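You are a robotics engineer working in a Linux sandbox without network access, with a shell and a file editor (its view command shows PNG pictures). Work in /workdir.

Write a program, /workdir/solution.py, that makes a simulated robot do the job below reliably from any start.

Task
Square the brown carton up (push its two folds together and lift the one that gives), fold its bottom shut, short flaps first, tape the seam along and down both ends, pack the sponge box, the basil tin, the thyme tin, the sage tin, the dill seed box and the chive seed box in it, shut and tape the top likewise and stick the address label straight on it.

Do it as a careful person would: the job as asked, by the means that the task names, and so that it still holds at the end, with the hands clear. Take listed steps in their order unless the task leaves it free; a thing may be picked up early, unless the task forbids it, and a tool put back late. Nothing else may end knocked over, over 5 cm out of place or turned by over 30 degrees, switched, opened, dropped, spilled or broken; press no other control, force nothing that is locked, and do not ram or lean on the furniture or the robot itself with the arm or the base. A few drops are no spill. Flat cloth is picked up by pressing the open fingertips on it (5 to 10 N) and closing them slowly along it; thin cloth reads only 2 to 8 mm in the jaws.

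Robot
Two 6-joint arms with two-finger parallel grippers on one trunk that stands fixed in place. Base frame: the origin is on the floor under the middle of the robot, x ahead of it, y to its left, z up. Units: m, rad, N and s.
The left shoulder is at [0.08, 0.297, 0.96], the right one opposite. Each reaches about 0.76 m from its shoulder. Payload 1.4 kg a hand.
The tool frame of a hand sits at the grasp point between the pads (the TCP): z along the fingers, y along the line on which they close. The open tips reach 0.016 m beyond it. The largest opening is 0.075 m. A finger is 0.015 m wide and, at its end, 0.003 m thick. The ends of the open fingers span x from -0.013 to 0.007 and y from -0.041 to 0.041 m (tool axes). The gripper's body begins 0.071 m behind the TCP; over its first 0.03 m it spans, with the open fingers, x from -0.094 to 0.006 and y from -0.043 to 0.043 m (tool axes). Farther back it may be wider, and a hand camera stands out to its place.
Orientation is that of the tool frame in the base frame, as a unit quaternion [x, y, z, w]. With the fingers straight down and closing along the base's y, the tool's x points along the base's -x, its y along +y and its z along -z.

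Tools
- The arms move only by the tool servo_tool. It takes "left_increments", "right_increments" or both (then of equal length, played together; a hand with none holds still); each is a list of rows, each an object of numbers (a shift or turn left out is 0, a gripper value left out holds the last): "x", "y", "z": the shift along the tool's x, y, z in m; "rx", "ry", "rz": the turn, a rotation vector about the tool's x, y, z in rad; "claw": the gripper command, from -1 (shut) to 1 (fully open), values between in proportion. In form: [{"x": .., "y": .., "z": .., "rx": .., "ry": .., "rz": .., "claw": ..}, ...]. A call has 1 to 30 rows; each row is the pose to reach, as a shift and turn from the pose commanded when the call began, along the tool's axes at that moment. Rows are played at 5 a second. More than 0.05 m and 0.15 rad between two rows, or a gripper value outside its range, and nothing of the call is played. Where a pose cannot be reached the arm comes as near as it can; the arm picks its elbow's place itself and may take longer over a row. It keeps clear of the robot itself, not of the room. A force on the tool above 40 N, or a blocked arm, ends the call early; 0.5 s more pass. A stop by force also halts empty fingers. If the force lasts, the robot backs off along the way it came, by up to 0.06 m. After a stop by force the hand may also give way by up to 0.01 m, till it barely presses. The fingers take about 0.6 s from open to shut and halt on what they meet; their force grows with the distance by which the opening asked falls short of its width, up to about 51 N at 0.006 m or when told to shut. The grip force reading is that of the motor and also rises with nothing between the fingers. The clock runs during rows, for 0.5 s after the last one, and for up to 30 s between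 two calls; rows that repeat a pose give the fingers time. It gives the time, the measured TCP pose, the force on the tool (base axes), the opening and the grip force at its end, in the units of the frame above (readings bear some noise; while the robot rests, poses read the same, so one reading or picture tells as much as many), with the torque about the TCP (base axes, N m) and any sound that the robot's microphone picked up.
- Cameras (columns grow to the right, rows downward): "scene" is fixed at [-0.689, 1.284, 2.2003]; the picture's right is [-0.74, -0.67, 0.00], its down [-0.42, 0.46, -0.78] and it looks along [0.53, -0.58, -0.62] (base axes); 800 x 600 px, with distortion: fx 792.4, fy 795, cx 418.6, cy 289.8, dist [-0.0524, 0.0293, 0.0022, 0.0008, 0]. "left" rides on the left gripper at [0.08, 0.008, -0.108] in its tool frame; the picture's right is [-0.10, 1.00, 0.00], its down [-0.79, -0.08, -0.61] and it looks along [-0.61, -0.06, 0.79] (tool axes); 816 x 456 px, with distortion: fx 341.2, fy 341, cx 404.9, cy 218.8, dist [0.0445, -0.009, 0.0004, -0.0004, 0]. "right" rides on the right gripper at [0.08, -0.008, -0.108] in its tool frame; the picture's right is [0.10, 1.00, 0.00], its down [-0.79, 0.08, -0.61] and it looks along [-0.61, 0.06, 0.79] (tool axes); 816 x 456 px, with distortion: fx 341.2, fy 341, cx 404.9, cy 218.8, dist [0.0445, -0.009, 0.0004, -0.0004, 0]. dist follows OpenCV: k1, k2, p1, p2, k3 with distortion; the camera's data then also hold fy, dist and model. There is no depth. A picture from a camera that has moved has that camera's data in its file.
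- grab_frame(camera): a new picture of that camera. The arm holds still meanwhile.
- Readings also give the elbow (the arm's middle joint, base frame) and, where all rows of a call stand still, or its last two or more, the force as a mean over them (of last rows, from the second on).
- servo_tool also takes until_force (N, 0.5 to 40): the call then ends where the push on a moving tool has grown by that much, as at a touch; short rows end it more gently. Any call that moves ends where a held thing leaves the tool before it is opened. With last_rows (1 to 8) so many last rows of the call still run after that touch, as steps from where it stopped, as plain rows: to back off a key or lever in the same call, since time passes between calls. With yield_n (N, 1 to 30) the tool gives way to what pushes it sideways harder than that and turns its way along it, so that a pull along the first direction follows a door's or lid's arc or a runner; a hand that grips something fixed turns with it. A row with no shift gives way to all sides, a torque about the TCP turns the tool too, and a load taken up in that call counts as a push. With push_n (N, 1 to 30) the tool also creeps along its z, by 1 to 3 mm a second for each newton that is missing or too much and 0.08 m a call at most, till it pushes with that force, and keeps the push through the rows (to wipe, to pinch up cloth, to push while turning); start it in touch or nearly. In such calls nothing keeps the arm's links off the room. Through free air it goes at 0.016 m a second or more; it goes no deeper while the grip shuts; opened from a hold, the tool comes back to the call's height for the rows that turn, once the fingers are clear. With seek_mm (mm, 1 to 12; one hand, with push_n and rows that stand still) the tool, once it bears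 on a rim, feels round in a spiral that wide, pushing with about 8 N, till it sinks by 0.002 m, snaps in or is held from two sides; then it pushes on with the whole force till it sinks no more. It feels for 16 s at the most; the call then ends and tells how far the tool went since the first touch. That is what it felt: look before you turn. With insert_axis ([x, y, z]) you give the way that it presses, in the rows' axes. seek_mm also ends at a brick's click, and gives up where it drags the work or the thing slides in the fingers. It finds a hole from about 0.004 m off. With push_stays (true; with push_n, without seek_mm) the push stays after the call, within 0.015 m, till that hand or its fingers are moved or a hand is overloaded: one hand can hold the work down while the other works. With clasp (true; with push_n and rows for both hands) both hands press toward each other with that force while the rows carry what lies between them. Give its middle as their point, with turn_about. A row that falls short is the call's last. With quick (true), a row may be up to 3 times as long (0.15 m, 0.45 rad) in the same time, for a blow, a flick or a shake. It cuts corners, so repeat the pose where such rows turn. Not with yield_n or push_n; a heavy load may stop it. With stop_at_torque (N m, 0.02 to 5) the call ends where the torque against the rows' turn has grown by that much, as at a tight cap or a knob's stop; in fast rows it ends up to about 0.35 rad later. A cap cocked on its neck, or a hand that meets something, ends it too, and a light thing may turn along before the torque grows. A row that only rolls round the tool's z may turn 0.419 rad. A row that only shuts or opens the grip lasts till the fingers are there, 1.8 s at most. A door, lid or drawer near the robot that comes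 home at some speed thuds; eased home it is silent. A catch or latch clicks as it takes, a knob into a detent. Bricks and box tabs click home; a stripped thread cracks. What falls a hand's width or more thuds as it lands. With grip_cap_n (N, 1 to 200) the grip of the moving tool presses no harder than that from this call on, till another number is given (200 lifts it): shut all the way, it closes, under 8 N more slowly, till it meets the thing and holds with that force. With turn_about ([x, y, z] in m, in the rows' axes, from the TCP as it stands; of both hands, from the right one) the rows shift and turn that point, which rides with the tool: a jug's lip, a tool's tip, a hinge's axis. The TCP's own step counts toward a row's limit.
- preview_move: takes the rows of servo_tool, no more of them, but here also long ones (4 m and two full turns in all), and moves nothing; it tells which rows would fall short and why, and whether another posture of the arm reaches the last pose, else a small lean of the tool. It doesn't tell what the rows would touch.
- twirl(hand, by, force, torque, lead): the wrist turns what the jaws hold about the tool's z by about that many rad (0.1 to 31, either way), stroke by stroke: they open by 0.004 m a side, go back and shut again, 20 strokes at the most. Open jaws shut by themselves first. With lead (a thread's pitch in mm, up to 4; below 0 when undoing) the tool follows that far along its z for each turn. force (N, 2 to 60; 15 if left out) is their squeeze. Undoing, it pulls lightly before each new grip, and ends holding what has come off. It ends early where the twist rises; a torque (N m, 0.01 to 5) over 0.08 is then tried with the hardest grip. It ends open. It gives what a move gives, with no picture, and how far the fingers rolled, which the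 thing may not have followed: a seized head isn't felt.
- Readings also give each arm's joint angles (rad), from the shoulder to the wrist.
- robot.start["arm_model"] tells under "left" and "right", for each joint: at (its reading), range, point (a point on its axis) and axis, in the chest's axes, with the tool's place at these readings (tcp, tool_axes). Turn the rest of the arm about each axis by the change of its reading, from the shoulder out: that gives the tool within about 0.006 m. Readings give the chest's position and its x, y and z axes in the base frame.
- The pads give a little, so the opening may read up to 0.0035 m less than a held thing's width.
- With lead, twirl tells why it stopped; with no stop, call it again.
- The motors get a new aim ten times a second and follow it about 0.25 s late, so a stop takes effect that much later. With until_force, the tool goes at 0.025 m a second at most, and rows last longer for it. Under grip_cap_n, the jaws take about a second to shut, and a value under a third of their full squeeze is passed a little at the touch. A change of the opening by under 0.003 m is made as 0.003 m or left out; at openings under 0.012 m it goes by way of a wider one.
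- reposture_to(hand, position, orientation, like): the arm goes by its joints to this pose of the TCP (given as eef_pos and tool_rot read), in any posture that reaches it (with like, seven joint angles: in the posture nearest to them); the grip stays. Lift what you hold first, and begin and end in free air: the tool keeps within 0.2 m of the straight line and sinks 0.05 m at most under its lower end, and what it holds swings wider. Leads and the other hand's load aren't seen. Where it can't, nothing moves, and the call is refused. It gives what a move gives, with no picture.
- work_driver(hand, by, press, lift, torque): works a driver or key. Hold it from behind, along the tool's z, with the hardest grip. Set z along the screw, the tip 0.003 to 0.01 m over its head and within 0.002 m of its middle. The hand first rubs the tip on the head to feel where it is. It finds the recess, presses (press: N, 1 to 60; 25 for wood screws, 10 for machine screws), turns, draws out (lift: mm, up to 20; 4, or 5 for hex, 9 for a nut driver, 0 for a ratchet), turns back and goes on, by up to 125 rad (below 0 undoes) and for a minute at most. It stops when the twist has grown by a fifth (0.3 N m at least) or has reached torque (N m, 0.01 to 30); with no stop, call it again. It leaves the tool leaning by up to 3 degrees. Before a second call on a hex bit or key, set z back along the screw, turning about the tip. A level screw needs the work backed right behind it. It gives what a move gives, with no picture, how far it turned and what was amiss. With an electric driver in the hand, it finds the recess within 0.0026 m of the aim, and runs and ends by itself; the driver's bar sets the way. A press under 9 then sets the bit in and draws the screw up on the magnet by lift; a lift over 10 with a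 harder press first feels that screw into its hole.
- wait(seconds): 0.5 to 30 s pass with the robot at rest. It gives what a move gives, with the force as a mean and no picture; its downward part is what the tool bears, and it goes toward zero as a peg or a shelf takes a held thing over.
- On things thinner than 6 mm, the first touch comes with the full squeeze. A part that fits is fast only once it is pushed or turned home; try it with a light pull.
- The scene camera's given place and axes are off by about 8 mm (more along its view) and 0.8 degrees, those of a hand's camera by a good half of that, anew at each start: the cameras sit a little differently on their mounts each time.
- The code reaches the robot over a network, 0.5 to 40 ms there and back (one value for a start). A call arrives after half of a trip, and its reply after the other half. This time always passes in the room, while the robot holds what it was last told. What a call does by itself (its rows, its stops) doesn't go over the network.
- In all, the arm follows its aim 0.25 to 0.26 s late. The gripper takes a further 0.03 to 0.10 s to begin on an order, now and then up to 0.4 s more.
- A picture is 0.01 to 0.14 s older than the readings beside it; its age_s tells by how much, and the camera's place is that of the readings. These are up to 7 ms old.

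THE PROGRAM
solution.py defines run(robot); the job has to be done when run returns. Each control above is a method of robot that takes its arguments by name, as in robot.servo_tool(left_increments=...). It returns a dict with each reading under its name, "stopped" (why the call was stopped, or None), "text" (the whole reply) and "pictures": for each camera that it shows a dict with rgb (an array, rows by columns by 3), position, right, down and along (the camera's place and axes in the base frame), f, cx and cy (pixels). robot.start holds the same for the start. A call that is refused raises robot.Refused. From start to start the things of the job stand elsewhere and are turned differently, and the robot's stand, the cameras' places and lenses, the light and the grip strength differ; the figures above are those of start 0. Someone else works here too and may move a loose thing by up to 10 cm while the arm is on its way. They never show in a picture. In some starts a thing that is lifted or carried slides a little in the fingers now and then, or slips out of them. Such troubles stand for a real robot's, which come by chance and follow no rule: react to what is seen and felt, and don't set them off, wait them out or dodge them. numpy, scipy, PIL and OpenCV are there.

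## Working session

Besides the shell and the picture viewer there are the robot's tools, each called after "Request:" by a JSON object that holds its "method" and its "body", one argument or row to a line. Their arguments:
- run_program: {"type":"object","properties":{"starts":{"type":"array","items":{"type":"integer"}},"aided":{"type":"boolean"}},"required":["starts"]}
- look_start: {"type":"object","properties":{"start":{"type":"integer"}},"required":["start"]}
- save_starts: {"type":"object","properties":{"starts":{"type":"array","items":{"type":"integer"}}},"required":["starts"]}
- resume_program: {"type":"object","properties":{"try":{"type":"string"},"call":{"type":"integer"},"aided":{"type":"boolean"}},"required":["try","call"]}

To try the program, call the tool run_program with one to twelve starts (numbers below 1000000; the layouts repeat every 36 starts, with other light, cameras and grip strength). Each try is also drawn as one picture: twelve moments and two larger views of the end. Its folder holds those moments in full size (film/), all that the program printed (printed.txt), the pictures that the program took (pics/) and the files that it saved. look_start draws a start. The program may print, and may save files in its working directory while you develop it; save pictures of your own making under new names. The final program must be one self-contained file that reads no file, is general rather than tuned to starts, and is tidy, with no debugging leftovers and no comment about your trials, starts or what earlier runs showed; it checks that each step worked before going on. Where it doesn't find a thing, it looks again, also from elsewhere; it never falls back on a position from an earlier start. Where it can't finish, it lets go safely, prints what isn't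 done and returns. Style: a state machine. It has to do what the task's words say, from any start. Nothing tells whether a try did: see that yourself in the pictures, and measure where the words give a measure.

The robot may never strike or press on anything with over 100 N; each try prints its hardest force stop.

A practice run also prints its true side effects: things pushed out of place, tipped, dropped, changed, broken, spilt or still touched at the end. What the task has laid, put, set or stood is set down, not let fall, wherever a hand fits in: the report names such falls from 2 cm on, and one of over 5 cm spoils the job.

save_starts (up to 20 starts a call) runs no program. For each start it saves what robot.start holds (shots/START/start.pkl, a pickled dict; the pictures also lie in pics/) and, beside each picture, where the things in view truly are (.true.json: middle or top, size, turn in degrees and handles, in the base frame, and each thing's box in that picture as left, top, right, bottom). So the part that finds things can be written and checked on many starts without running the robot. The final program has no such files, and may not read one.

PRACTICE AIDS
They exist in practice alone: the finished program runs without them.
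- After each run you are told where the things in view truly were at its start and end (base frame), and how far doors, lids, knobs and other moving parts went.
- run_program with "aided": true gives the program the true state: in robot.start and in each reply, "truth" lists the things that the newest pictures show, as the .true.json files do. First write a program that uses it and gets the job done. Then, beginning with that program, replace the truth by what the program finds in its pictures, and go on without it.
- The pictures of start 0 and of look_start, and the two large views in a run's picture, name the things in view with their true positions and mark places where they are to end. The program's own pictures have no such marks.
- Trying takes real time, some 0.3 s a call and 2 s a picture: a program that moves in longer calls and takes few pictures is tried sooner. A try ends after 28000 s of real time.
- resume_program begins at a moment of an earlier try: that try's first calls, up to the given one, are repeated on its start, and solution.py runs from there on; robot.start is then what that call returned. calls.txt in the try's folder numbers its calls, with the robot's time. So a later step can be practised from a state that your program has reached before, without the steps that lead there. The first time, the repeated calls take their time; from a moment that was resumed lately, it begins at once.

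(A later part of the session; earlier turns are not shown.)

```bash
cd /workdir; cat src/d_sight.py src/e_things.py src/f_eyes.py
```

```text
# ------------------------------------------------------------------ pictures and calibration

ERROR_SIZES = np.r_[rad([0.25, 0.4, 0.6, 2.5, 1.5, 1.5]), [0.003] * 3, [0.003, 0.003, 0.004], rad([0.6] * 3)]
WOBBLE = np.r_[[0.0006] * 3, rad([0.12] * 3)]


BINS = 12  # directions of edges that are told apart


def edge_filter(angle):
    y, x = np.mgrid[-7:8, -7:8]
    across, along = x * np.cos(angle) + y * np.sin(angle), y * np.cos(angle) - x * np.sin(angle)
    kernel = across * np.exp(-0.5 * (across ** 2 + (along / 2.6) ** 2))
    return (kernel / (kernel * across).sum()).astype('float32')


def sharp_edges(rgb):
    """For each direction, the pixels on a sharp edge; the wood's grain and shadows are too soft to count."""
    tones = np.log(rgb.astype('float32') + 15) @ np.float32([[0.3, 1, 0.5], [0.5, -1, 0.5], [0.2, 0, -1]])
    tones -= cv2.GaussianBlur(tones, (0, 0), 3)
    angles = np.arange(BINS) * np.pi / BINS
    slopes = np.array([np.sqrt(cv2.transform(cv2.filter2D(tones, -1, edge_filter(a)) ** 2, np.ones((1, 3)))) for a in angles])
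    found = []
    for angle, slope, facing in zip(angles, slopes, slopes > 0.85 * slopes.max(0)):
        grain = cv2.blur(slope, (31, 31))
        for _ in range(3):
            grain = cv2.blur(np.minimum(slope, 2.2 * grain), (31, 31))
        sharpness = slope / (grain + 0.0003)
        beside = [cv2.warpAffine(slope, np.float32([[1, 0, side * np.cos(angle)], [0, 1, side * np.sin(angle)]]), slope.shape[::-1])
                  for side in (-1, 1)]
        lobes = cv2.dilate(slope, (np.abs(edge_filter(angle)) > 0.001).astype('uint8'))
        ridge = facing & (sharpness > 2.2) & (slope >= np.maximum(*beside)) & (slope > 0.4 * lobes)
        labels = cv2.connectedComponents(ridge.astype('uint8'))[1]
        weights = np.bincount(labels[ridge], np.minimum(sharpness[ridge], 6) - 2, labels.max() + 1)
        found.append((weights > 14)[labels])
    return found


class View:
    """A hand camera's picture and the pose that it was taken from."""

    def __init__(self, picture, hand, q, errors, opening, other_arm):
        self.rgb, self.hand, self.q, self.opening, self.other_arm = picture['rgb'], hand, q, opening, other_arm
        self.lens = np.array([[picture['f'], 0, picture['cx']], [0, picture['fy'], picture['cy']], [0, 0, 1]])
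        self.dist = np.array(picture['dist'], float)
        self.place(errors)
        self.maps = {}

    def place(self, errors):
        self.pose = actual(self.hand, self.q, errors) @ camera_mount(self.hand, errors)
        return self.pose

    def slopes(self, pixels):
        return cv2.undistortPoints(np.array(pixels, float).reshape(-1, 1, 2), self.lens, self.dist).reshape(-1, 2)

    def rays(self, pixels):
        slopes = self.slopes(pixels)
        return np.c_[slopes, np.ones(len(slopes))] @ self.pose[:3, :3].T

    def at_height(self, pixels, height):
        rays, eye = self.rays(pixels), self.pose[:3, 3]
        return eye + rays * ((height - eye[2]) / rays[:, 2:])

    def project(self, points):
        """Pixels of points; far outside the picture for those that the lens does not cover."""
        x, y, depth = np.moveaxis((np.asarray(points, float) - self.pose[:3, 3]) @ self.pose[:3, :3], -1, 0)
        x, y = (a / np.maximum(depth, 1e-4) for a in (x, y))
        k1, k2, p1, p2, k3 = self.dist
        r = x * x + y * y
        gain = 1 + r * (k1 + r * (k2 + r * k3))
        bent = np.stack([x * gain + 2 * p1 * x * y + p2 * (r + 2 * x * x), y * gain + 2 * p2 * x * y + p1 * (r + 2 * y * y)], -1)
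        covered = r < 1.3 * norm(self.lens[:2, 2] / self.lens[0, 0]) ** 2
        return np.where(covered[..., None], bent * self.lens.diagonal()[:2] + self.lens[:2, 2], -1e4)

    def free(self):
        """The pixels that the robot does not hide."""
        mask, tool = np.ones(self.rgb.shape[:2], 'uint8'), self.pose @ inv(camera_mount(self.hand))
        rim = np.r_[np.eye(3), -np.eye(3), corners((0.58,) * 3)]
        for part in [carried(tool, part) for part in hand_parts(round(self.opening, 3))[:3]] + self.other_arm:
            local = apply(inv(self.pose), (part[:, None, :3] + (part[:, None, 3:] + 0.002) * rim).reshape(-1, 3))
            local = local[local[:, 2] > 0.01]
            if len(local):
                pixels = local[:, :2] / local[:, 2:] * self.lens.diagonal()[:2] * 1.01 + self.lens[:2, 2]
                cv2.fillConvexPoly(mask, cv2.convexHull(pixels.astype('int32')), 0)
        return cv2.erode(mask, np.ones((7, 7)), borderValue=0) > 0

    def edge_distance(self):
        """For each direction, how far a pixel is from an edge, in quarter pixels."""
        maps = [cv2.distanceTransform((~(edges & self.free)).astype('uint8'), cv2.DIST_L2, 3) for edges in sharp_edges(self.rgb)]
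        return np.minimum(4 * np.array(maps), 255).astype('uint8')

    def likeness(self, tint):
        """How like a tint, which is the logarithms of red and blue over green, each pixel is."""
        if tint not in self.maps:
            tones = np.log(cv2.blur(self.rgb, (3, 3)).astype('float32') + 12)
            misses = ((tones[..., ::2] - tones[..., 1:2] - np.float32(tint)) ** 2).sum(-1)
            self.maps[tint] = (100 * np.exp(-0.5 * misses / (0.07 + 0.12 * norm(vec(*tint) - (0.1, -0.1))) ** 2) * self.free).astype('int8')
        return self.maps[tint]

    def evidence(self, width):
        """For each direction, how much nearer than by chance a pixel is to an edge, in hundredths."""
        if width not in self.maps:
            nearness = (100 * np.exp(-0.5 * (np.arange(256) / 4 / width) ** 2)).astype('float32')
            self.maps[width] = np.array([(near - cv2.blur(near, (51, 51))) * self.free for near in nearness[self.edge_distance]], 'int8')
        return self.maps[width]


def find_tracks(views):
    """Marks seen in three or more views, each as rows of view number and the two slopes of its ray."""
    sift = cv2.SIFT_create(nfeatures=2500, contrastThreshold=0.012)
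    greys = [cv2.cvtColor(view.rgb, cv2.COLOR_RGB2GRAY) for view in views]
    spots, marks = [], []
    for grey, view in zip(greys, views):
        same = np.array([g for g, other in zip(greys, views) if other.hand == view.hand])
        gripper = (np.percentile(same, 80, axis=0) < 0.55 * np.median(same) + 15).astype('uint8')
        gripper[420:] = 1
        free = cv2.resize(1 - cv2.dilate(gripper, np.ones((11, 11))), None, fx=2, fy=2)
        even = np.clip(grey * (120 / np.median(grey)), 0, 255).astype('uint8')
        keys, words = sift.detectAndCompute(cv2.resize(even, None, fx=2, fy=2, interpolation=cv2.INTER_CUBIC), free)
        spots.append(view.slopes(np.array([key.pt for key in keys]) / 2 - 0.375))
        marks.append(np.sqrt(words / words.sum(1, keepdims=True)))
    parent = {}

    def root(a):
        while parent.setdefault(a, a) != a:
            a = parent[a]
        return a

    for i, j in itertools.combinations(range(len(views)), 2):
        likeness = marks[i] @ marks[j].T
        rows, best = np.arange(len(likeness)), likeness.argmax(1)
        mutual, top = likeness.argmax(0)[best] == rows, likeness[rows, best]
        likeness[rows, best] = 0
        good = np.flatnonzero(mutual & (1 - top < 0.6 * (1 - likeness.max(1))))
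        if len(good) >= 15:
            fits = cv2.findEssentialMat(spots[i][good], spots[j][best[good]], np.eye(3), cv2.RANSAC, 0.999, 0.0024)[1]
            for a in good[fits.ravel() > 0] if fits is not None and fits.sum() >= 12 else ():
                parent[root((i, a))] = root((j, best[a]))
    groups = {}
    for a in list(parent):
        groups.setdefault(root(a), []).append(a)
    return [np.array([(i, *spots[i][k]) for i, k in group]) for group in groups.values()
            if len({i for i, _ in group}) == len(group) >= 3]


def meeting_point(eyes, rays):
    """Where rays come nearest to each other, and how well that is defined."""
    rays = rays / norm(rays, axis=1, keepdims=True)
    across = np.eye(3) - rays[:, :, None] * rays[:, None, :]
    total = across.sum(0)
    return np.linalg.solve(total + 1e-9 * np.eye(3), np.einsum('nij,nj->i', across, eyes)), np.linalg.eigvalsh(total)[0]


def adjust(views, tracks):
    """Bundle adjustment: both arms' errors, the marks' places and how many marks each view shows."""
    count, arms = len(views), [HANDS.index(view.hand) for view in views]
    errors, wobble = np.zeros((2, 15)), np.zeros((count, 6))

    def cameras():
        return np.array([view.place(errors[arm]) @ nudge(w) for view, arm, w in zip(views, arms, wobble)])

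    C, points, seen = cameras(), [], []
    for track in tracks:
        i = track[:, 0].astype(int)
        rays = np.einsum('nij,nj->ni', C[i, :3, :3], np.c_[track[:, 1:], np.ones(len(i))])
        point, spread = meeting_point(C[i, :3, 3], rays)
        if spread > 0.02 and 0.2 < point[0] < 1.2 and 0.6 < point[2] < 1.3 and (((point - C[i, :3, 3]) * rays).sum(1) > 0.1).all():
            seen.append(np.c_[track, np.full(len(i), len(points))])
            points.append(point)
    if len(points) < 50:
        raise Trouble('too few marks to calibrate on')
    seen, points = np.concatenate(seen), np.array(points)
    i, slopes, j = seen[:, 0].astype(int), seen[:, 1:3], seen[:, 3].astype(int)
    sizes, pixel = np.r_[ERROR_SIZES, ERROR_SIZES, np.tile(WOBBLE, count)], 0.5 / views[0].lens[0, 0]
    for step in range(22):
        C = cameras()
        local = np.einsum('nji,nj->ni', C[i, :3, :3], points[j] - C[i, :3, 3])
        depth = np.maximum(local[:, 2:], 0.05)
        miss = (local[:, :2] / depth - slopes) / pixel
        weight = 1 / (1 + (norm(miss, axis=1) / max(1.2, 60 * 0.7 ** step)) ** 2)
        lens = np.concatenate([np.eye(2) / depth[:, None], (-local[:, :2] / depth ** 2)[:, :, None]], axis=2) / pixel
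        by_camera = np.concatenate([-lens, np.cross(lens, local[:, None])], axis=2)
        by_point = lens @ C[i, :3, :3].transpose(0, 2, 1)
        Wc, Wp = (J.transpose(0, 2, 1) * weight[:, None, None] for J in (by_camera, by_point))
        Hp, gp = np.tile(10 * np.eye(3), (len(points), 1, 1)), np.zeros((len(points), 3))
        Hc, gc, joint = np.zeros((count, 6, 6)), np.zeros((count, 6)), np.zeros((len(points), count, 6, 3))
        np.add.at(Hp, j, Wp @ by_point)
        np.add.at(gp, j, (Wp @ miss[:, :, None])[..., 0])
        np.add.at(Hc, i, Wc @ by_camera)
        np.add.at(gc, i, (Wc @ miss[:, :, None])[..., 0])
        joint[j, i] = Wc @ by_point
        joint, Hp = joint.reshape(len(points), count * 6, 3), np.linalg.inv(Hp)
        H = block_diag(*Hc) - np.tensordot(joint @ Hp, joint, ([0, 2], [0, 2]))
        g = gc.ravel() - np.einsum('pij,pj->i', joint @ Hp, gp)
        M = np.c_[np.zeros((count * 6, 30)), np.eye(count * 6)]
        for k, (view, arm) in enumerate(zip(views, arms)):
            moved = [view.place(errors[arm] + change) for change in np.eye(15) * 1e-5]
            moved = inv(view.place(errors[arm])) @ moved
            M[k * 6:k * 6 + 6, arm * 15:arm * 15 + 15] = np.c_[moved[:, :3, 3], rotvec(moved[:, :3, :3])].T / 1e-5
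        change = -np.linalg.solve(M.T @ H @ M + np.diag(sizes ** -2), M.T @ g + np.r_[errors.ravel(), wobble.ravel()] / sizes ** 2)
        errors += change[:30].reshape(2, 15)
        wobble += change[30:].reshape(count, 6)
        points -= np.einsum('pij,pj->pi', Hp, gp + np.einsum('pji,j->pi', joint, M @ change))
    for view, camera in zip(views, cameras()):
        view.pose = camera
    return errors, points[np.bincount(j, weight > 0.5) >= 3], np.bincount(i, weight > 0.5, count)


# ------------------------------------------------------------------ the things on the table

WALL, END = 0.0785, 0.1135  # half the carton's outer width and length
BOARD, FLAP, HEIGHT = 0.0035, 0.075, 0.1
BOTTOM_UP, UPRIGHT = TABLE + 0.176, TABLE + 0.103  # heights of the upper crease
TRAY_TOP = TABLE + 0.009
TRAY = vec(0.095, 0.135, 0.0045)

GUN_HEIGHT, HANDLE_WIDTH = TABLE + 0.038, 0.022
ROLLER, GUN_CENTRE, GUN_WEIGHT = vec(0.141, -0.05, 0), vec(0.035, 0, -0.005), vec(0, 0, 2.9)
GUN_SHAPE = np.r_[balls(grid(np.linspace(-0.137, -0.02, 6), [-0.017], [0]), 0.017),
                  balls([(0.04 + 0.03 * np.cos(a), 0.012 + 0.03 * np.sin(a), 0) for a in rad(range(0, 360, 45))], 0.027),
                  balls(grid((0.1, 0.125), [-0.04], [0]), 0.027)]
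LABEL = vec(0.057, 0.038, 0)
LABEL_ON_FEEDER = pose((-0.005, -0.137, 0.046))  # from the tape gun's place
LABEL_PLACE = pose((-0.036, 0, 0.003), Rz(np.pi / 2))  # from the middle of the carton's top


@dataclass(eq=False)
class Ware:
    """One of the goods: its size has y where the jaws close; then come its place on the tray and where it goes in the carton."""
    name: str
    tint: tuple
    size: np.ndarray
    on_tray: tuple
    across: float
    along: float
    base: float = 0.0

    @property
    def round(self):
        return self.size[0] == self.size[1]


# The goods lie near the carton's middle, where they leave the short flaps room to be folded well in.
TIN = vec(0.05, 0.05, 0.032)
WARES = [Ware('sponge box', (0.62, -0.8), vec(0.08, 0.052, 0.042), (-0.047, 0.082), -0.008, 0.005),
         Ware('basil tin', (-0.18, -0.52), TIN, (0.05, -0.088), 0.04, 0.033),
         Ware('thyme tin', (0.28, 0.2), TIN, (0.05, 0), 0.04, -0.032),
         Ware('sage tin', (-0.1, 0.1), TIN, (0.05, 0.088), -0.04, 0, base=0.041),
         Ware('dill seed box', (0.3, -1.1), vec(0.06, 0.042, 0.024), (-0.047, -0.09), 0.04, 0, base=0.03),
         Ware('chive seed box', (0.53, -0.03), vec(0.042, 0.06, 0.024), (-0.047, -0.008), 0.035, 0, base=0.054)]


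def standing_at(x, y, yaw, z=TABLE):
    return pose((x, y, z), Rz(yaw))


def on_table(T):
    return standing_at(T[0, 3], T[1, 3], yaw_of(T))


def gun_boxes(T):
    return {'gun roll': (T @ pose((0.04, 0.012, 0)), vec(0.05, 0.05, 0.029)),
            'gun nose': (T @ pose((0.11, -0.035, 0)), vec(0.045, 0.03, 0.029)),
            'gun handle': (T @ pose((-0.08, -0.017, 0)), vec(0.073, 0.013, 0.018))}


class Lie(Enum):
    """How the carton rests on the table."""
    TUBE = 'on a long wall, open at both ends'
    BOTTOM_UP = 'bottom up'
    ON_SIDE = 'on a long wall, with its bottom shut'
    UPRIGHT = 'upright'


@dataclass
class Carton:
    """The carton's place on the table, how far it is opened, and how far its upper flaps are folded in."""
    place: np.ndarray
    lie: Lie = Lie.TUBE
    opening: float = rad(2)
    flaps: np.ndarray = field(default_factory=lambda: np.zeros(4))  # far, left, near, right

    @property
    def crease(self):
        return raised(self.place, (BOTTOM_UP if self.lie is Lie.BOTTOM_UP else UPRIGHT) - TABLE)

    @property
    def bounds(self):
        """The lowest and highest corner of a box round it, in the frame of its place."""
        reach = HEIGHT / 2 + FLAP
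        if self.lie is Lie.TUBE:
            over, up = 0.152 * np.cos(self.opening), 0.152 * np.sin(self.opening)
            return vec(-reach, -END - max(over, 0), 0), vec(reach, END - min(over, 0), up + 2 * BOARD)
        if self.lie is Lie.ON_SIDE:
            return vec(-reach, -END, 0), vec(HEIGHT / 2 + BOARD, END, 2 * WALL)
        return vec(-WALL, -END, 0), vec(WALL, END, self.crease[2, 3] - TABLE + max(FLAP * np.cos(self.flaps.min()), BOARD))


class Bench:
    """What is known of the things on the table, kept as the rig's obstacles."""

    def __init__(self, rig):
        self.obstacles = rig.obstacles
        self.marks = np.zeros((0, 2))
        self.station = self.gun = self.carton = None
        self.wares = {}

    def stands_on_table(self, T, half):
        self.marks = np.r_[self.marks, apply(T, corners(half))[:, :2]]

    def on_the_table(self, points):
        """How far points lie inside the part of the table that things were seen to stand on."""
        planes = ConvexHull(self.marks).equations
        return -(points[:, :2] @ planes[:, :2].T + planes[:, 2]).max()

    def set_poster(self, foot):
        self.obstacles['poster'] = foot @ pose(R=Ry(rad(30))) @ pose((0.1, 0, 0.15)), vec(0.1, 0.215, 0.155)
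        self.stands_on_table(foot, (0, 0.21, 0))

    def set_tray(self, T):
        self.obstacles['tray'] = raised(on_table(T), TRAY[2]), TRAY
        self.stands_on_table(T, TRAY)

    def set_station(self, T):
        """T is the tape gun's own place, on a board that it shares with the label feeder."""
        self.station = T
        board = T @ pose((0, -0.068, -0.0335)), vec(0.165, 0.135, 0.0045)
        edge = apply(board[0], corners(board[1]))[:, 1].min()
        self.obstacles.update({'board': board, 'feeder': (T @ pose((0.008, -0.137, 0.01)), vec(0.075, 0.06, 0.039)),
                               'wall': (pose((0.5, edge - 0.235, 1.2)), vec(1, 0.2, 1))})
        self.stands_on_table(*board)

    def set_gun(self, T):
        self.gun = T
        self.forget('gun')
        if T is not None:
            self.obstacles.update(gun_boxes(T))

    def set_ware(self, ware, T):
        self.wares[ware.name] = T
        self.forget(ware.name)
        if T is not None:
            self.obstacles[ware.name] = T, ware.size / 2

    def set_carton(self, carton):
        self.carton = carton
        low, high = carton.bounds
        self.obstacles['carton'] = carton.place @ pose((low + high) / 2), (high - low) / 2

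    def forget(self, prefix):
        for name in [name for name in self.obstacles if name.startswith(prefix)]:
            del self.obstacles[name]


# ------------------------------------------------------------------ looking

# Where anything may be until the table has been seen.
UNSEEN = {'unseen things': (pose((0.65, 0, TABLE)), vec(0.42, 0.8, 0.1)),
          'unseen poster': (pose((0.8, 0.05, TABLE), Ry(rad(30))), vec(0.2, 0.42, 0.5)),
          'unseen wall': (pose((0.5, -0.68, 1.2)), vec(1, 0.2, 1))}
REST = {LEFT: pose((0.29, 0.46, 0.99), Rz(0.4) @ DOWN), RIGHT: pose((0.33, -0.33, 0.98), DOWN)}


class Eyes:
    """Takes the hands' cameras to where they can see a thing, and tells the bench where it is."""

    def __init__(self, rig, bench):
        self.rig, self.bench = rig, bench

    def snap(self, hand):
        rig = self.rig
        picture = rig.picture(hand)
        return View(picture, hand, rig.joints(hand), rig.errors[hand], rig.width(hand), rig.parts(OTHER[hand]))

    def vantage(self, hand, centre, distance, azimuth, elevation):
        """A free pose in which the hand's camera sees a point from about this far, this side and this high."""
        rig, back = self.rig, inv(camera_mount(hand))
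        other, now = rig.standing(OTHER[hand]), inverse(hand, rig.aim[hand])[0]
        changes = grid(rad(range(-75, 76, 15)), rad(range(-24, 25, 12)), (-0.15, 0, 0.15), rad(range(-75, 76, 25)))
        found = []
        for cost, (turn, rise, far, roll) in sorted(zip(norm(changes * (1, 1.3, 2, 0.4), axis=1), changes.tolist())):
            if found and cost > min(found)[0]:
                break
            R = Rz(azimuth + turn) @ Ry(-elevation - rise)
            T = pose(centre + R[:, 0] * distance * (1 + far), axes(-R[:, 0], R[:, 1]) @ Rz(roll) @ Rx(-0.15)) @ back
            q, margin = inverse(hand, rig.told(hand, T)) if inverse(hand, T)[1] > 0 else (None, 0)
            if margin > 0.06 and q[2] > STRETCHED and rig.clearance(hand, q, JAW, other=other) > 0.035:
                found.append((cost + 0.5 * norm((q - now) * LEVERS), len(found), T))
        return min(found)[2] if found else None

    def look(self, centre, distance, ways):
        """Pictures of a point by {hand: (azimuth, elevation)}, with the azimuth counted toward the hand's side."""
        for hand, (azimuth, elevation) in ways.items():
            T = self.vantage(hand, centre, distance, SIDE[hand] * rad(azimuth), rad(elevation))
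            if T is not None:
                self.rig.travel(hand, T, JAW, dwell=2)
        return [self.snap(hand) for hand in ways]

    def tour(self, hand, count):
        """Pictures of the leaflet behind the work, from postures as different as there is room for."""
        rig, postures, views = self.rig, [], []
        other, mount = rig.standing(OTHER[hand]), camera_mount(hand)
        while len(postures) < count:
            place = rig.random.uniform((0.3, -0.12, 0.88), (0.55, 0.4, 1.1)) * (1, SIDE[hand], 1)
            T = pose(place, rot(rig.random.normal(0, 0.5, 3)) @ Ry(-0.45) @ DOWN)
            (q, margin), C = inverse(hand, T), T @ mount
            if margin > 0.15 and unit((0.66, 0.05, 0.8) - C[:3, 3]) @ C[:3, 2] > 0.88 and rig.clearance(hand, q, other=other) > 0.05:
                postures.append(q)
        while postures:
            q = postures.pop(int(norm(postures - rig.joints(hand), axis=1).argmin()))
            with contextlib.suppress(Trouble):
                rig.travel(hand, forward(hand, q), dwell=2)
                views.append(self.snap(hand))
        return views

    def calibrate(self):
        """Look the table over with both hands and learn the arms' errors; gives the views of the table and the marks seen."""
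        rig, table, views = self.rig, [], []
        rig.obstacles.update(UNSEEN)
        rig.travel(RIGHT, REST[RIGHT])
        for hand, side in SIDE.items():
            for across, azimuth, elevation in ((0.37, 180, 65), (0.37, 235, 50), (0.2, 180, 55), (0.02, 180, 62), (0.02, 125, 55)):
                table += self.look(vec(0.47, across * side, TABLE), 0.4, {hand: (azimuth, elevation)})
            views += self.tour(hand, 18)
            rig.travel(hand, REST[hand])
        errors, marks, _ = adjust(table + views, find_tracks(table + views))
        rig.calibrate(errors)
        return table, views, marks
```

```bash
cd /workdir; cat src/h_job.py | head -290
```

```text
# ------------------------------------------------------------------ the job

class State(Enum):
    SURVEY = 'find the things'
    SQUARE = 'square the carton up'
    STAND = 'stand it bottom up'
    FOLD_SHORT = 'fold the short flaps'
    FOLD_LONG = 'fold the long flaps'
    TAPE = 'tape the seam'
    TURN = 'turn the carton upright'
    PACK = 'pack the goods'
    RETURN_GUN = 'put the tape gun back'
    LABEL = 'stick the label on'
    DONE = 'done'


class Job:
    """Each state looks at the work and, unless it finds its step done, acts and comes round to look again."""

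    def __init__(self, rig, bench, eyes):
        self.rig, self.bench, self.eyes = rig, bench, eyes
        self.attempt = 0
        self.hold = None
        self.packed = []
        self.squeeze, self.fold_height, self.spreads = 17, -0.0005, 0

    # ---- helpers

    def commands(self, frame, touches):
        return {hand: self.rig.poised(hand, frame @ T, frame[:3, :3] @ force) for hand, (T, force) in touches.items()}

    def work(self, frame, *touches, **options):
        self.rig.move(*(self.commands(frame, touch) for touch in touches), **options)

    def reach(self, frame, touches, opening=0.0):
        """Bring the hands through free air to these touches, and make sure that the carton is still there."""
        for hand, T in self.commands(frame, touches).items():
            self.rig.travel(hand, T, opening)
        self.eyes.confirm_carton(touches)

    def room(self, hand, poses, ignore, enough=0.015):
        """How freely a hand can take these poses, up to what is enough."""
        joints = [inverse(hand, T) for T in poses]
        return min(min(enough, enough * margin / 0.15, self.rig.clearance(hand, q, 0.04, ignore)) for q, margin in joints)

    def parking(self):
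        """The gun turned on its board so that the right hand can take it either way round."""
        def parked(back, turn):
            return self.bench.station @ pose((-back, 0.015, 0), Rz(rad(turn))) @ pose((-0.04, -0.012, 0))

        def worth(way):
            rooms = [self.room(RIGHT, [parked(*way) @ hold], ('gun', 'board', 'table', 'carton'), 0.03)
                     for hold in (TAPING_HOLD, *CARRYING_HOLDS)]
            return min(rooms[0], max(rooms[1:])) - 0.03 * abs(way[0] - 0.12) - 1e-4 * abs(way[1] - 60)

        return parked(*max(grid((0.12, 0.105, 0.09, 0.075), (50, 60, 70, 80)), key=worth))

    def expect(self, **changes):
        self.bench.set_carton(replace(self.bench.carton, **changes))

    def site(self, carton, yaws, touches, held=(), beyond=0.0):
        """The best place for a carton, turned by one of the yaws, for these touches, with the gun held so and room beyond it."""
        rig, yaws = self.rig, rad(yaws)
        height = 0 if carton.lie is Lie.TUBE else carton.crease[2, 3] - TABLE
        low, high = carton.bounds[0], carton.bounds[1] + X * beyond
        outline = balls(np.unique(np.r_[grid(np.linspace(low[0], high[0], 7), (low[1], high[1]), (0.004, high[2])),
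                                        grid((low[0], high[0]), np.linspace(low[1], high[1], 9), (0.004, high[2]))], axis=0))
        poses = [(hand, raised(T, height), NO_LOAD, len(touch) > 1 and hand == [*touch][-1])
                 for touch in touches for hand, (T, _) in touch.items()]
        poses += [(RIGHT, raised(G, height) @ TAPING_HOLD, carried(inv(TAPING_HOLD), GUN_SHAPE), True) for G in held]
        things = rig.around(('carton', 'table'))
        others = rig.around(('carton', 'table', 'gun')) if held else things
        things = things + list(gun_boxes(self.parking).values())

        def worth(place):
            ring = carried(place, outline)
            rooms = [rig.gaps(ring, things).min(), self.bench.on_the_table(ring) + 0.05]
            if min(rooms) < 0.002:
                return min(rooms) - 1
            arms = {}
            for hand, T, load, paired in poses:
                q, margin = inverse(hand, place @ T)
                if margin < -0.4:
                    return margin
                arms[hand] = rig.shape(hand, q, 0.0)
                rooms += [0.1 * margin, rig.gaps(np.r_[arms[hand], carried(place @ T, load)], others).min()]
                if paired:
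                    rooms.append(between(arms[LEFT], arms[RIGHT]) - 0.008 * (not held))
            rooms = np.minimum(rooms, 0.02)
            return rooms.min() + rooms.mean() - 0.01 * norm(apart(place, carton.place) * vec(1, 0.1))

        if min(yaws) - 0.1 < yaw_of(carton.place) < max(yaws) + 0.1:
            staying = worth(carton.place) + 0.008
        else:
            staying = -np.inf
        if staying > 0.04:
            return carton.place
        places = grid(np.arange(0.32, 0.58, 0.03), np.arange(-0.18, 0.23, 0.03), yaws)
        x, y, yaw = max(places, key=lambda place: worth(standing_at(*place)))
        best = max((standing_at(x + dx, y + dy, yaw) for dx, dy in grid(*[(-0.012, 0, 0.012)] * 2)), key=worth)
        return carton.place if staying >= worth(best) else best

    def shove(self, goal):
        """Slide the standing carton between the fingertips to another place; false if it is there already."""
        carton = self.bench.carton
        if goal is carton.place:
            return False
        start, end = carton.crease, replace(carton, place=goal).crease
        self.reach(start, at_ends(0.025, height=0.005))
        self.work(start, at_ends(force=3), speed=0.04, dwell=1)
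        self.rig.move(*(self.commands(blend(start, end, t), at_ends(force=3)) for t in np.linspace(0, 1, 7)[1:]),
                      speed=0.05, turn=0.25, dwell=2)
        self.expect(place=goal)
        self.work(end, at_ends(0.025, height=0.005), speed=0.05)
        return True

    def settle(self, yaws, touches, **needs):
        """Bring the standing carton to where these touches can be made; gives the frame of its upper crease."""
        if self.shove(self.site(self.bench.carton, yaws, touches, **needs)):
            self.eyes.find_carton()
        return self.bench.carton.crease

    def recover(self, trouble):
        """Come clear after a step that failed, lay down what is still held, and look at what became of the things."""
        rig, bench = self.rig, self.bench
        if isinstance(trouble, Slipped) and self.hold is not None:
            G = rig.at(RIGHT) @ inv(self.hold)
            self.release_gun(standing_at(G[0, 3], G[1, 3], yaw_of(G), GUN_HEIGHT))
        for hand in HANDS:
            rig.back_off(hand)
        if self.hold is not None:
            self.park_gun()
        if bench.carton:
            self.eyes.find_carton()

    # ---- squaring and standing up

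    def square(self):
        tube = self.eyes.find_carton()
        if tube.opening > rad(72):
            return State.STAND
        if tube.opening < rad(10):
            self.drag(self.site(tube, (-10, 0, 10), SQUARING))
        self.open_up(self.bench.carton)
        return State.SQUARE

    def drag(self, goal):
        start = self.bench.carton.place
        if goal is start:
            return
        self.reach(start, on_flat(0.04))
        self.work(start, on_flat(0.006), on_flat(0, 5), speed=0.06, dwell=2)
        self.rig.move(*(self.commands(blend(start, goal, t), on_flat(0, 5)) for t in (0.33, 0.67, 1)),
                      speed=0.04, turn=0.2, dwell=2)
        self.expect(place=goal)
        self.work(goal, on_flat(0.04))
        self.eyes.find_carton()

    def open_up(self, tube):
        """Push the folds together, then lay the tube over the other way so that it springs back to square."""
        rig, C, start = self.rig, tube.place, tube.opening * (tube.opening > rad(10))
        goal = self.site(replace(tube, place=C @ pose(-0.12 * Y), opening=rad(150)), (-10, 0, 10), SQUARED)
        self.reach(C, at_folds(0, gap=0.012, height=0.05))
        self.work(C, {hand: (raised(T, -T[2, 3] - T[2, 2] * FINGERTIP[2]), -3 * Z) for hand, (T, _) in at_folds(0, gap=0.012).items()},
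                  speed=0.04, dwell=2)
        table = {hand: rig.tip(hand)[2] - TABLE - 0.0007 + self.fold_height * (hand == RIGHT) for hand in HANDS}

        def folds(angle, force=0.0, gap=0.0, height=0.0):
            return {hand: (raised(T, table[hand]), push) for hand, (T, push) in at_folds(angle, force, gap, height).items()}

        self.work(C, folds(start, gap=0.012, height=0.002), folds(start, gap=0.002, height=0.001), speed=0.04, dwell=1)
        self.work(C, folds(start, gap=-0.003, height=0.0005), folds(start, 3, -0.003), folds(start, 5), speed=0.025, dwell=1)
        table[RIGHT] += 0.8 * (apply(C @ folds(start)[RIGHT][0], FINGERTIP) - rig.tip(RIGHT))[2]
        self.work(C, folds(start, 5), folds(start, 8), speed=0.025, dwell=1)
        if not start:
            self.break_open(C, folds)
        easing = ((35, 14, 0), (45, 10, 0), (55, 7, 0.15), (65, 5, 0.4), (75, 3, 1))
        rig.move(*(self.commands(blend(C, goal, part), at_folds(rad(angle), force))
                   for angle, force, part in easing if rad(angle) > start), speed=0.04, turn=0.3, dwell=1)

        def over(angle, inward=0.0, down=0.0, gap=0.0):
            return {RIGHT: (at_folds(rad(angle), gap=gap, height=1.5 * gap - 0.002)[RIGHT][0], vec(0, inward, -down))}

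        self.work(goal, over(88, 3, 3), over(88, 3, 10), speed=0.04, dwell=1)
        self.work(goal, *({LEFT: at_folds(0, gap=gap, height=height)[LEFT]} for gap, height in ((0.04, 0.04), (0.12, 0.12), (0.24, 0.2))))
        self.work(goal, over(100, 2, 9), over(112, 1, 7), over(125, 0, 5), over(140, 0, 4), over(150, 0, 3), speed=0.05, dwell=10)
        self.work(goal, *(over(angle, gap=0.003) for angle in (135, 120, 105, 90, 75)), over(75, gap=0.03), speed=0.06)
        self.expect(place=goal, opening=rad(85))

    def break_open(self, C, folds):
        """Squeeze the flat carton and lift one fold; if it gives, the fingertips come a little nearer to each other."""
        def span():
            return norm(self.rig.tip(LEFT) - self.rig.tip(RIGHT))

        self.work(C, folds(rad(2.5), 12), folds(rad(3.5), 15), folds(rad(6), self.squeeze), speed=0.03, dwell=3)
        flat = span()
        if flat > 0.335:
            self.work(C, *(folds(rad(angle), self.squeeze) for angle in (11, 18)), folds(rad(26), 17), speed=0.04, dwell=2)
        if not 0.004 < flat - span() < 0.03:
            self.work(C, folds(rad(8), 11), folds(rad(3), 6), folds(0), at_folds(0, gap=0.012, height=0.01), speed=0.04)
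            if flat > 0.335:
                self.squeeze, self.fold_height = min(self.squeeze + 3, 26), self.fold_height + 0.0005
            else:
                self.fold_height -= 0.001
            raise Trouble('the folds did not give')

    def stand(self):
        rig, carton = self.rig, self.bench.carton
        if carton.lie is Lie.BOTTOM_UP:
            return State.FOLD_SHORT
        lying = carton.place @ pose(-Y * 0.076 * np.cos(carton.opening))
        goal = self.site(replace(carton, lie=Lie.BOTTOM_UP), FOLDING_YAWS, FOLDING)

        def worth(way):
            reach, tip, pinch, turn = flipping(*way, lying, goal)
            return self.room(way[0], reach + tip + turn, ('carton',)) - 0.01 * way[1]

        hand, slant = max(itertools.product(HANDS, rad((30, 45, 60))), key=worth)
        reach, tip, pinch, turn = flipping(hand, slant, lying, goal)
        rig.travel(OTHER[hand], REST[OTHER[hand]])
        rig.travel(hand, reach[0], 0.04)
        self.eyes.confirm_carton([hand])
        try:
            rig.follow(hand, reach[1], *tip, speed=0.05)
            rig.follow(hand, pinch, speed=0.03, opening={hand: 0}, dwell=3, grip_cap_n=200)
            rig.follow(hand, *turn, speed=0.08, dwell=1)
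            rig.follow(hand, raised(turn[-1], -0.028), speed=0.03, dwell=1)
        finally:
            rig.grip(hand, 0.04)
            rig.follow(hand, rig.aim[hand] @ pose(-Z * 0.05))
            self.eyes.find_carton(Carton(goal, Lie.BOTTOM_UP, carton.opening), carton)
        return State.STAND

    # ---- folding

    def spread(self, B):
        """Bend the long flaps out a little: leaning in, they would bar the way of the short ones."""
        self.reach(B, spreading(-0.018, 0.04))
        self.work(B, spreading(-0.018), speed=0.05)
        self.work(B, spreading(0), spreading(min(0.009 + 0.002 * self.spreads, 0.015), force=3.5), speed=0.02, dwell=10)
        self.work(B, spreading(-0.015), spreading(-0.015, 0.04), speed=0.04)
        self.spreads += 1
        self.eyes.find_carton()

    def fold_short(self):
        flaps = self.bench.carton.flaps
        if flaps[1::2].min() > rad(78):
            return State.FOLD_LONG
        B = self.settle(FOLDING_YAWS, FOLDING)
        if flaps[::2].max() > rad(3) or self.bench.carton.lie is Lie.UPRIGHT or self.attempt:
            self.spread(B)
            B = self.settle(FOLDING_YAWS, FOLDING)
        self.reach(B, on_short_flaps(0, gap=0.025))
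        self.work(B, *(on_short_flaps(a, 4) for a in rad(np.linspace(0, 160, 17))), speed=0.06)
        self.rig.wait(8)
        self.work(B, *(on_short_flaps(a) for a in rad(np.linspace(160, 60, 11))), on_short_flaps(rad(60), gap=0.03), speed=0.06)
        self.expect(flaps=rad((0, 86, 0, 86)))
        self.eyes.find_carton()
        return State.FOLD_SHORT

    def fold_long(self):
        flaps = self.bench.carton.flaps
        if flaps[::2].min() > rad(40):
            return State.TAPE
        B = self.settle(FOLDING_YAWS, FOLDING)
        for hand in (RIGHT, LEFT):
            if flaps[2 if hand == RIGHT else 0] <= rad(40):
                self.fold_flap(B, hand, beside_folded=hand == LEFT or flaps[0] > rad(40))
        self.eyes.find_carton()
        return State.FOLD_LONG

    def fold_flap(self, B, hand, beside_folded):
        """Fold one long flap down while the other hand keeps the carton from sliding."""
        other, stop = OTHER[hand], -0.015 if beside_folded else 0.035

        def folding(angle, pressed=True):
            radius = 0.061 - angle / 9000
            push = 4.4 * min(1, angle / 12) * vec(np.cos(rad(angle)), 0, -np.sin(rad(angle)) - 0.3) * pressed
            return {hand: on_long_flap(hand, rad(angle), radius, -8 * Z if angle == 90 and pressed else push),
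                    other: on_long_flap(other, rad(1.6 * push[0]) * (stop > 0), stop, push * X, gap=0.002 * (angle == 90))}

        self.reach(B, {other: on_long_flap(other, 0, max(stop, 0.01), gap=0.022), hand: on_long_flap(hand, 0, 0.061, gap=0.022)})
        self.work(B, {other: on_long_flap(other, 0, stop, gap=0.015)})
        self.work(B, *map(folding, (0, 6, 12, 20, 30, 45, 60, 75, 88, 90)), speed=0.04)
        self.rig.wait(7)
        self.work(B, *({hand: folding(angle, False)[hand]} for angle in (80, 65, 50, 35, 20)),
                  {other: on_long_flap(other, 0, max(stop, 0.01), gap=0.022), hand: on_long_flap(hand, rad(15), 0.075, gap=0.02)}, speed=0.06)
        flaps = self.bench.carton.flaps.copy()
        flaps[2 if hand == RIGHT else 0] = rad(52)
```

```bash
cd /workdir; cat src/h_job.py | tail -n +291
```

```text
        self.expect(flaps=flaps)

    # ---- taping

    def take_gun(self, hold):
        rig = self.rig
        for _ in range(3):
            G = self.bench.gun
            rig.travel(RIGHT, raised(G @ hold, 0.07), 0.05)
            if apart(self.eyes.find_gun(), G)[0] < 0.015:
                break
        G = self.bench.gun
        rig.follow(RIGHT, raised(G @ hold, 0.045), G @ hold, speed=0.05, dwell=1)
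        rig.grip(RIGHT, 0)
        if abs(rig.width(RIGHT) - HANDLE_WIDTH) > 0.005:
            rig.grip(RIGHT, 0.05)
            raise Trouble('the hand missed the tape gun')
        self.hold, rig.loads[RIGHT] = hold, carried(inv(hold), GUN_SHAPE)
        self.bench.set_gun(None)
        return G

    def put_gun(self, G):
        rig, hold = self.rig, self.hold
        rig.follow(RIGHT, bearing(raised(G, 0.003), hold), speed=0.05)
        rig.follow(RIGHT, G @ hold, speed=0.03, dwell=1)
        self.release_gun(G)

    def release_gun(self, G):
        self.hold, self.rig.loads[RIGHT] = None, NO_LOAD
        self.bench.set_gun(G)
        self.rig.grip(RIGHT, 0.05)
        self.rig.follow(RIGHT, raised(self.rig.aim[RIGHT], 0.07))
        self.eyes.find_gun()

    def park_gun(self):
        self.rig.travel(RIGHT, bearing(raised(self.parking, 0.05), self.hold), speed=0.15)
        self.put_gun(self.parking)

    def move_gun(self, goal):
        """Carry the gun low over its board to another place on it."""
        way = [raised(blend(self.bench.gun, goal, t), height) for t in (0, 0.5, 1) for height in (0, 0.04)]
        start = self.take_gun(max(CARRYING_HOLDS, key=lambda hold: self.room(RIGHT, [G @ hold for G in way], ('gun', 'board'))))
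        self.rig.follow(RIGHT, *(bearing(raised(blend(start, goal, t), 0.03), self.hold) for t in np.linspace(0, 1, 5)), speed=0.07)
        self.put_gun(goal)

    def tape(self):
        rig, bench = self.rig, self.bench
        if bench.carton.flaps.min() > rad(80):
            return State.TURN if bench.carton.lie is Lie.BOTTOM_UP else State.RETURN_GUN
        if apart(bench.gun, self.parking)[1] > rad(20):
            self.move_gun(self.parking)
        B = self.settle((48, 56, 64), [astride(), on_corner()], held=TAPING)
        G = self.take_gun(TAPING_HOLD)
        rig.follow(RIGHT, bearing(raised(G, 0.06), self.hold), speed=0.08)
        rig.travel(RIGHT, bearing(B @ on_seam(-0.16, 0.03), self.hold), speed=0.15)
        self.reach(B, astride(0.09), 0.055)
        self.hold = self.eyes.find_hold(self.hold)
        rig.loads[RIGHT] = carried(inv(self.hold), GUN_SHAPE)
        self.lay_tape(B)
        rig.travel(LEFT, REST[LEFT])
        self.park_gun()
        self.eyes.find_carton()
        return State.TAPE

    def lay_tape(self, B):
        """Roll the tape up one short wall, along the seam and down the other, then cut it."""
        rig, lead = self.rig, np.zeros(3)

        def gun(along, height, lean=0, push=NO_FORCE):
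            command = bearing(B @ on_seam(along, height, lean), self.hold, B[:3, :3] @ push)
            return {RIGHT: shifted(command, B[:3, :3] @ (lead * (push == 0)))}

        def roll(along, height, lean=0, push=NO_FORCE, speed=0.04, within=0.004):
            """The tape holds the soft arm back, so the command leads by as much as the roller is seen to lag."""
            for _ in range(4):
                rig.move(gun(along, height, lean, push), speed=speed, turn=0.3, dwell=1)
                miss = vec(0, along, height + 0.003) - apply(inv(B) @ rig.at(RIGHT) @ inv(self.hold), ROLLER)
                if push.any():
                    miss *= (push == 0) * (0, 1, 1)
                if norm(miss) < within:
                    return
                lead[:] = np.clip(lead + 0.8 * miss, -0.025, 0.025)

        def left(touch):
            return self.commands(B, touch)

        roll(-0.16, -0.055, speed=0.08)
        self.work(B, astride(0.06), astride(0.01), astride(force=-20 * Z), speed=0.05, dwell=2)
        self.expect(flaps=rad([90] * 4))
        rig.move(gun(-0.14, -0.06), gun(-0.125, -0.06, 0, 6.5 * Y) | left(astride(force=-20 * Z - 4 * Y)), speed=0.04, dwell=2)
        roll(-0.125, -0.012, 0, 6.5 * Y, speed=0.03)
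        rig.move(gun(-0.128, -0.006) | left(astride(force=-20 * Z)), speed=0.04)
        roll(-0.128, 0.017)
        roll(-0.104, 0.017)
        lead[2] = 0
        rig.move(gun(-0.102, 0.0115, 0, -7 * Z), speed=0.04, dwell=1)
        roll(-0.055, 0.0115, 0, -7 * Z, speed=0.03, within=0.01)
        self.work(B, astride(0.06), speed=0.06)
        rig.travel(LEFT, left(on_corner(0.025))[LEFT], 0)
        self.work(B, on_corner(force=2), on_corner(force=20), speed=0.06, dwell=2)
        rig.move(gun(0.03, 0.0115, 26, -7 * Z), speed=0.05, turn=0.3)
        roll(0.102, 0.0115, 52, -7 * Z, speed=0.05)
        rig.move(gun(0.108, 0.014, 52), speed=0.04)
        roll(0.13, 0.013, 52)
        roll(0.13, -0.008, 52)
        lead[1] = 0
        rig.move(gun(0.125, -0.012, 52, -5.5 * Y), speed=0.04, dwell=1)
        rig.move(gun(0.125, -0.04, 52, -5.5 * Y), speed=0.03, dwell=1)
        rig.move(gun(0.125, -0.06, 52, -5.5 * Y), speed=0.03, dwell=1)
        for lean in (40, 33):
            rig.move(gun(0.125, -0.06, lean, -5.5 * Y), speed=0.04, turn=0.25, dwell=2)
        lead[:] = 0
        rig.move(gun(0.135, -0.06, 36), gun(0.155, -0.04, 40), speed=0.05)
        self.work(B, on_corner(force=2), speed=0.05, dwell=1)
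        rig.move(gun(0.15, 0.035, 45) | left(on_corner(0.04)), gun(0.03, 0.045, 26), gun(-0.08, 0.05), speed=0.09)

    def return_gun(self):
        distance, angle = apart(self.bench.gun, self.bench.station)
        if distance < 0.02 and angle < rad(12):
            return State.LABEL
        self.move_gun(self.bench.station)
        return State.RETURN_GUN

    # ---- turning over and packing

    def turn(self):
        carton = self.bench.carton
        if carton.lie is Lie.UPRIGHT:
            return State.PACK
        if carton.lie is Lie.BOTTOM_UP:
            self.settle((-8, 0, 8), TURNING, beyond=0.05)
            self.swing(FIRST_QUARTER, Lie.ON_SIDE)
        else:
            self.swing(SECOND_QUARTER, Lie.UPRIGHT)
        return State.TURN

    def swing(self, way, lie):
        """Lift the carton on an off-centre axle, so that it swings, and roll it on to a quarter turn."""
        carton, (start, top, *roll) = self.bench.carton, np.array(way)
        C = carton.place
        self.reach(C, on_axle(*start, gap=0.02))
        try:
            self.work(C, on_axle(*start, force=8), speed=0.05, dwell=1)
            self.work(C, *(on_axle(*start + (top - start) * t, force=8) for t in (0.35, 0.7, 1)), speed=0.04, turn=0.3, dwell=2)
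            self.work(C, *(on_axle(*stop, force=8) for stop in roll), speed=0.04, dwell=2)
            self.work(C, on_axle(*roll[-1], gap=0.02), speed=0.05)
        finally:
            self.eyes.find_carton(Carton(C @ pose(X * roll[-1][0]), lie, carton.opening), carton)

    def pack(self):
        waiting = [ware for ware in WARES if ware not in self.packed]
        if not waiting:
            return State.FOLD_SHORT
        if not self.packed:
            if self.bench.carton.flaps[::2].max() > rad(9):
                self.spread(self.settle(FOLDING_YAWS, FOLDING))
            self.settle((-35, -20, -5), PACKING)
            self.rig.travel(RIGHT, REST[RIGHT])
        self.stow(waiting[0], self.pick(waiting[0]))
        self.eyes.find_carton()
        return State.PACK

    def pick(self, ware):
        """Take a ware by its top with the left hand; gives the hand's lean."""
        rig, opening, ideal = self.rig, min(JAW, ware.size[1] + 0.022), packing_lean(ware.along)
        ways = grid(rad(np.arange(0, 360, 45 if ware.round else 180)), ideal + rad((-25, -15, -8, 0, 8)))
        for _ in range(3):
            place = self.bench.wares[ware.name]

            def worth(way):
                q, margin = inverse(LEFT, place @ pose(R=Rz(way[0])) @ on_ware(ware, way[1]))
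                room = rig.clearance(LEFT, q, opening, ('table', 'tray', ware.name))
                return 3 * min(margin, 0.15) + 40 * min(room, 0.012) - 0.02 * abs(q[5]) - 0.3 * abs(way[1] - ideal)

            turn, lean = max(ways, key=worth)
            grasp = pose(R=Rz(turn)) @ on_ware(ware, lean)
            rig.travel(LEFT, raised(place @ grasp, 0.06), opening)
            if apart(self.eyes.find_ware(ware), place)[0] < 0.015:
                break
        T = self.bench.wares[ware.name] @ grasp
        rig.follow(LEFT, raised(T, 0.035), T, speed=0.06, dwell=1)
        rig.grip(LEFT, 0, force=15)
        if abs(rig.width(LEFT) - ware.size[1]) > 0.005:
            rig.grip(LEFT, opening)
            raise Trouble(f'the hand missed the {ware.name}')
        rig.loads[LEFT] = balls(inv(grasp)[:3, 3], ware.size[2] / 2 + 0.005)
        rig.follow(LEFT, raised(T, 0.06))
        self.bench.forget(ware.name)
        return lean

    def stow(self, ware, lean):
        rig, floor = self.rig, raised(self.bench.carton.place, 0.008)
        boxes, held = shaft(floor) + rig.around(('carton', 'table')), inv(on_ware(ware, lean))

        def fitted(across, along, height, room, hold):
            T = floor @ in_carton(ware, lean, across, along, height)
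            T = rig.eased(LEFT, T, held[:3, 3], boxes, ware.size[1] + 0.006, room, hold)
            thing = inv(floor) @ T @ held
            return raised(T, height + abs(thing[2, :3]) @ ware.size / 2 - thing[2, 3])

        over = 0.006 + max(other.base + other.size[2] for other in self.packed or [ware])
        way = [fitted(0, 0.023, height, 0.012, 0.3) for height in (0.19, 0.14, 0.11, over + 0.015)]
        down = [fitted(ware.across, ware.along, over, 0.005, 1), fitted(ware.across, ware.along, ware.base + 0.003, 0.005, 2)]
        rig.travel(LEFT, way[0])
        try:
            rig.follow(LEFT, *way[1:], speed=0.08)
            rig.follow(LEFT, *down, speed=0.04, dwell=1)
            rig.loads[LEFT] = NO_LOAD
            rig.grip(LEFT, ware.size[1] + 0.008)
            self.packed.append(ware)
            rig.follow(LEFT, raised(down[-1], max(0.03, over - ware.base)), way[-1], speed=0.05)
            if ware is WARES[0]:
                rig.grip(LEFT, 0)
                rig.follow(LEFT, *(rig.eased(LEFT, floor @ T, FINGERTIP, boxes, 0.0, 0.005, 2) for T in MAKING_ROOM), speed=0.04)
        finally:
            rig.loads[LEFT] = NO_LOAD
            rig.follow(LEFT, *way[2::-1])

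    # ---- labelling

    def label(self):
        rig = self.rig
        B = self.settle((-10, 0, 10), LABELLING)
        L = self.eyes.find_label()
        if L is None:
            return State.DONE
        rig.travel(RIGHT, L @ on_label(-0.03, 0.06), 0.024)
        rig.follow(RIGHT, L @ on_label(-0.03, 0.004), L @ on_label(), speed=0.04, dwell=1)
        rig.follow(RIGHT, L @ on_label(0.003, 0.009), speed=0.02, dwell=2, opening={RIGHT: 0.01})
        rig.follow(RIGHT, L @ on_label(0.005, 0.012), speed=0.02, dwell=1)
        rig.grip(RIGHT, 0, force=20)
        rig.follow(RIGHT, L @ on_label(0.008, 0.035), L @ on_label(0.02, 0.07), L @ on_label(0.02, 0.15), speed=0.04)
        self.lay_label(B)
        return State.LABEL

    def lay_label(self, B):
        """Set the hanging end down, lay the rest after it, and hold it down while the jaws let go."""
        rig = self.rig
        self.reach(B, smoothing(0.13, 0.06))
        rig.follow(RIGHT, B @ unrolling(52, 0.065), speed=0.1)
        rig.follow(RIGHT, B @ unrolling(52, 0.035), speed=0.06, dwell=3)
        B = B @ self.eyes.find_hanging_label(B)
        rig.follow(RIGHT, B @ unrolling(52, 0.02), *(B @ unrolling(slope) for slope in (52, 42, 30, 20, 10, 2)), speed=0.035, dwell=1)
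        self.dab(B, np.linspace(0.048, -0.005, 5))
        rig.follow(RIGHT, B @ unrolling(2, 0.004), opening={RIGHT: 0.01}, dwell=3)
        rig.follow(RIGHT, B @ pose(-0.04 * Y) @ unrolling(2, 0.004), speed=0.03)
        rig.follow(RIGHT, B @ pose(-0.1 * Y) @ unrolling(2, 0.04))
        self.dab(B, np.linspace(-0.005, -0.05, 5))
        self.work(B, smoothing(-0.05, 0.05), speed=0.06)

    def dab(self, B, places):
        """Press the label down at these places along it; a stroke would drag the carton."""
        for before, along in zip(np.r_[places[0], places], places):
            self.work(B, smoothing(before, 0.008), smoothing(along, 0.008), smoothing(along, force=3.5), speed=0.06, dwell=2)
```

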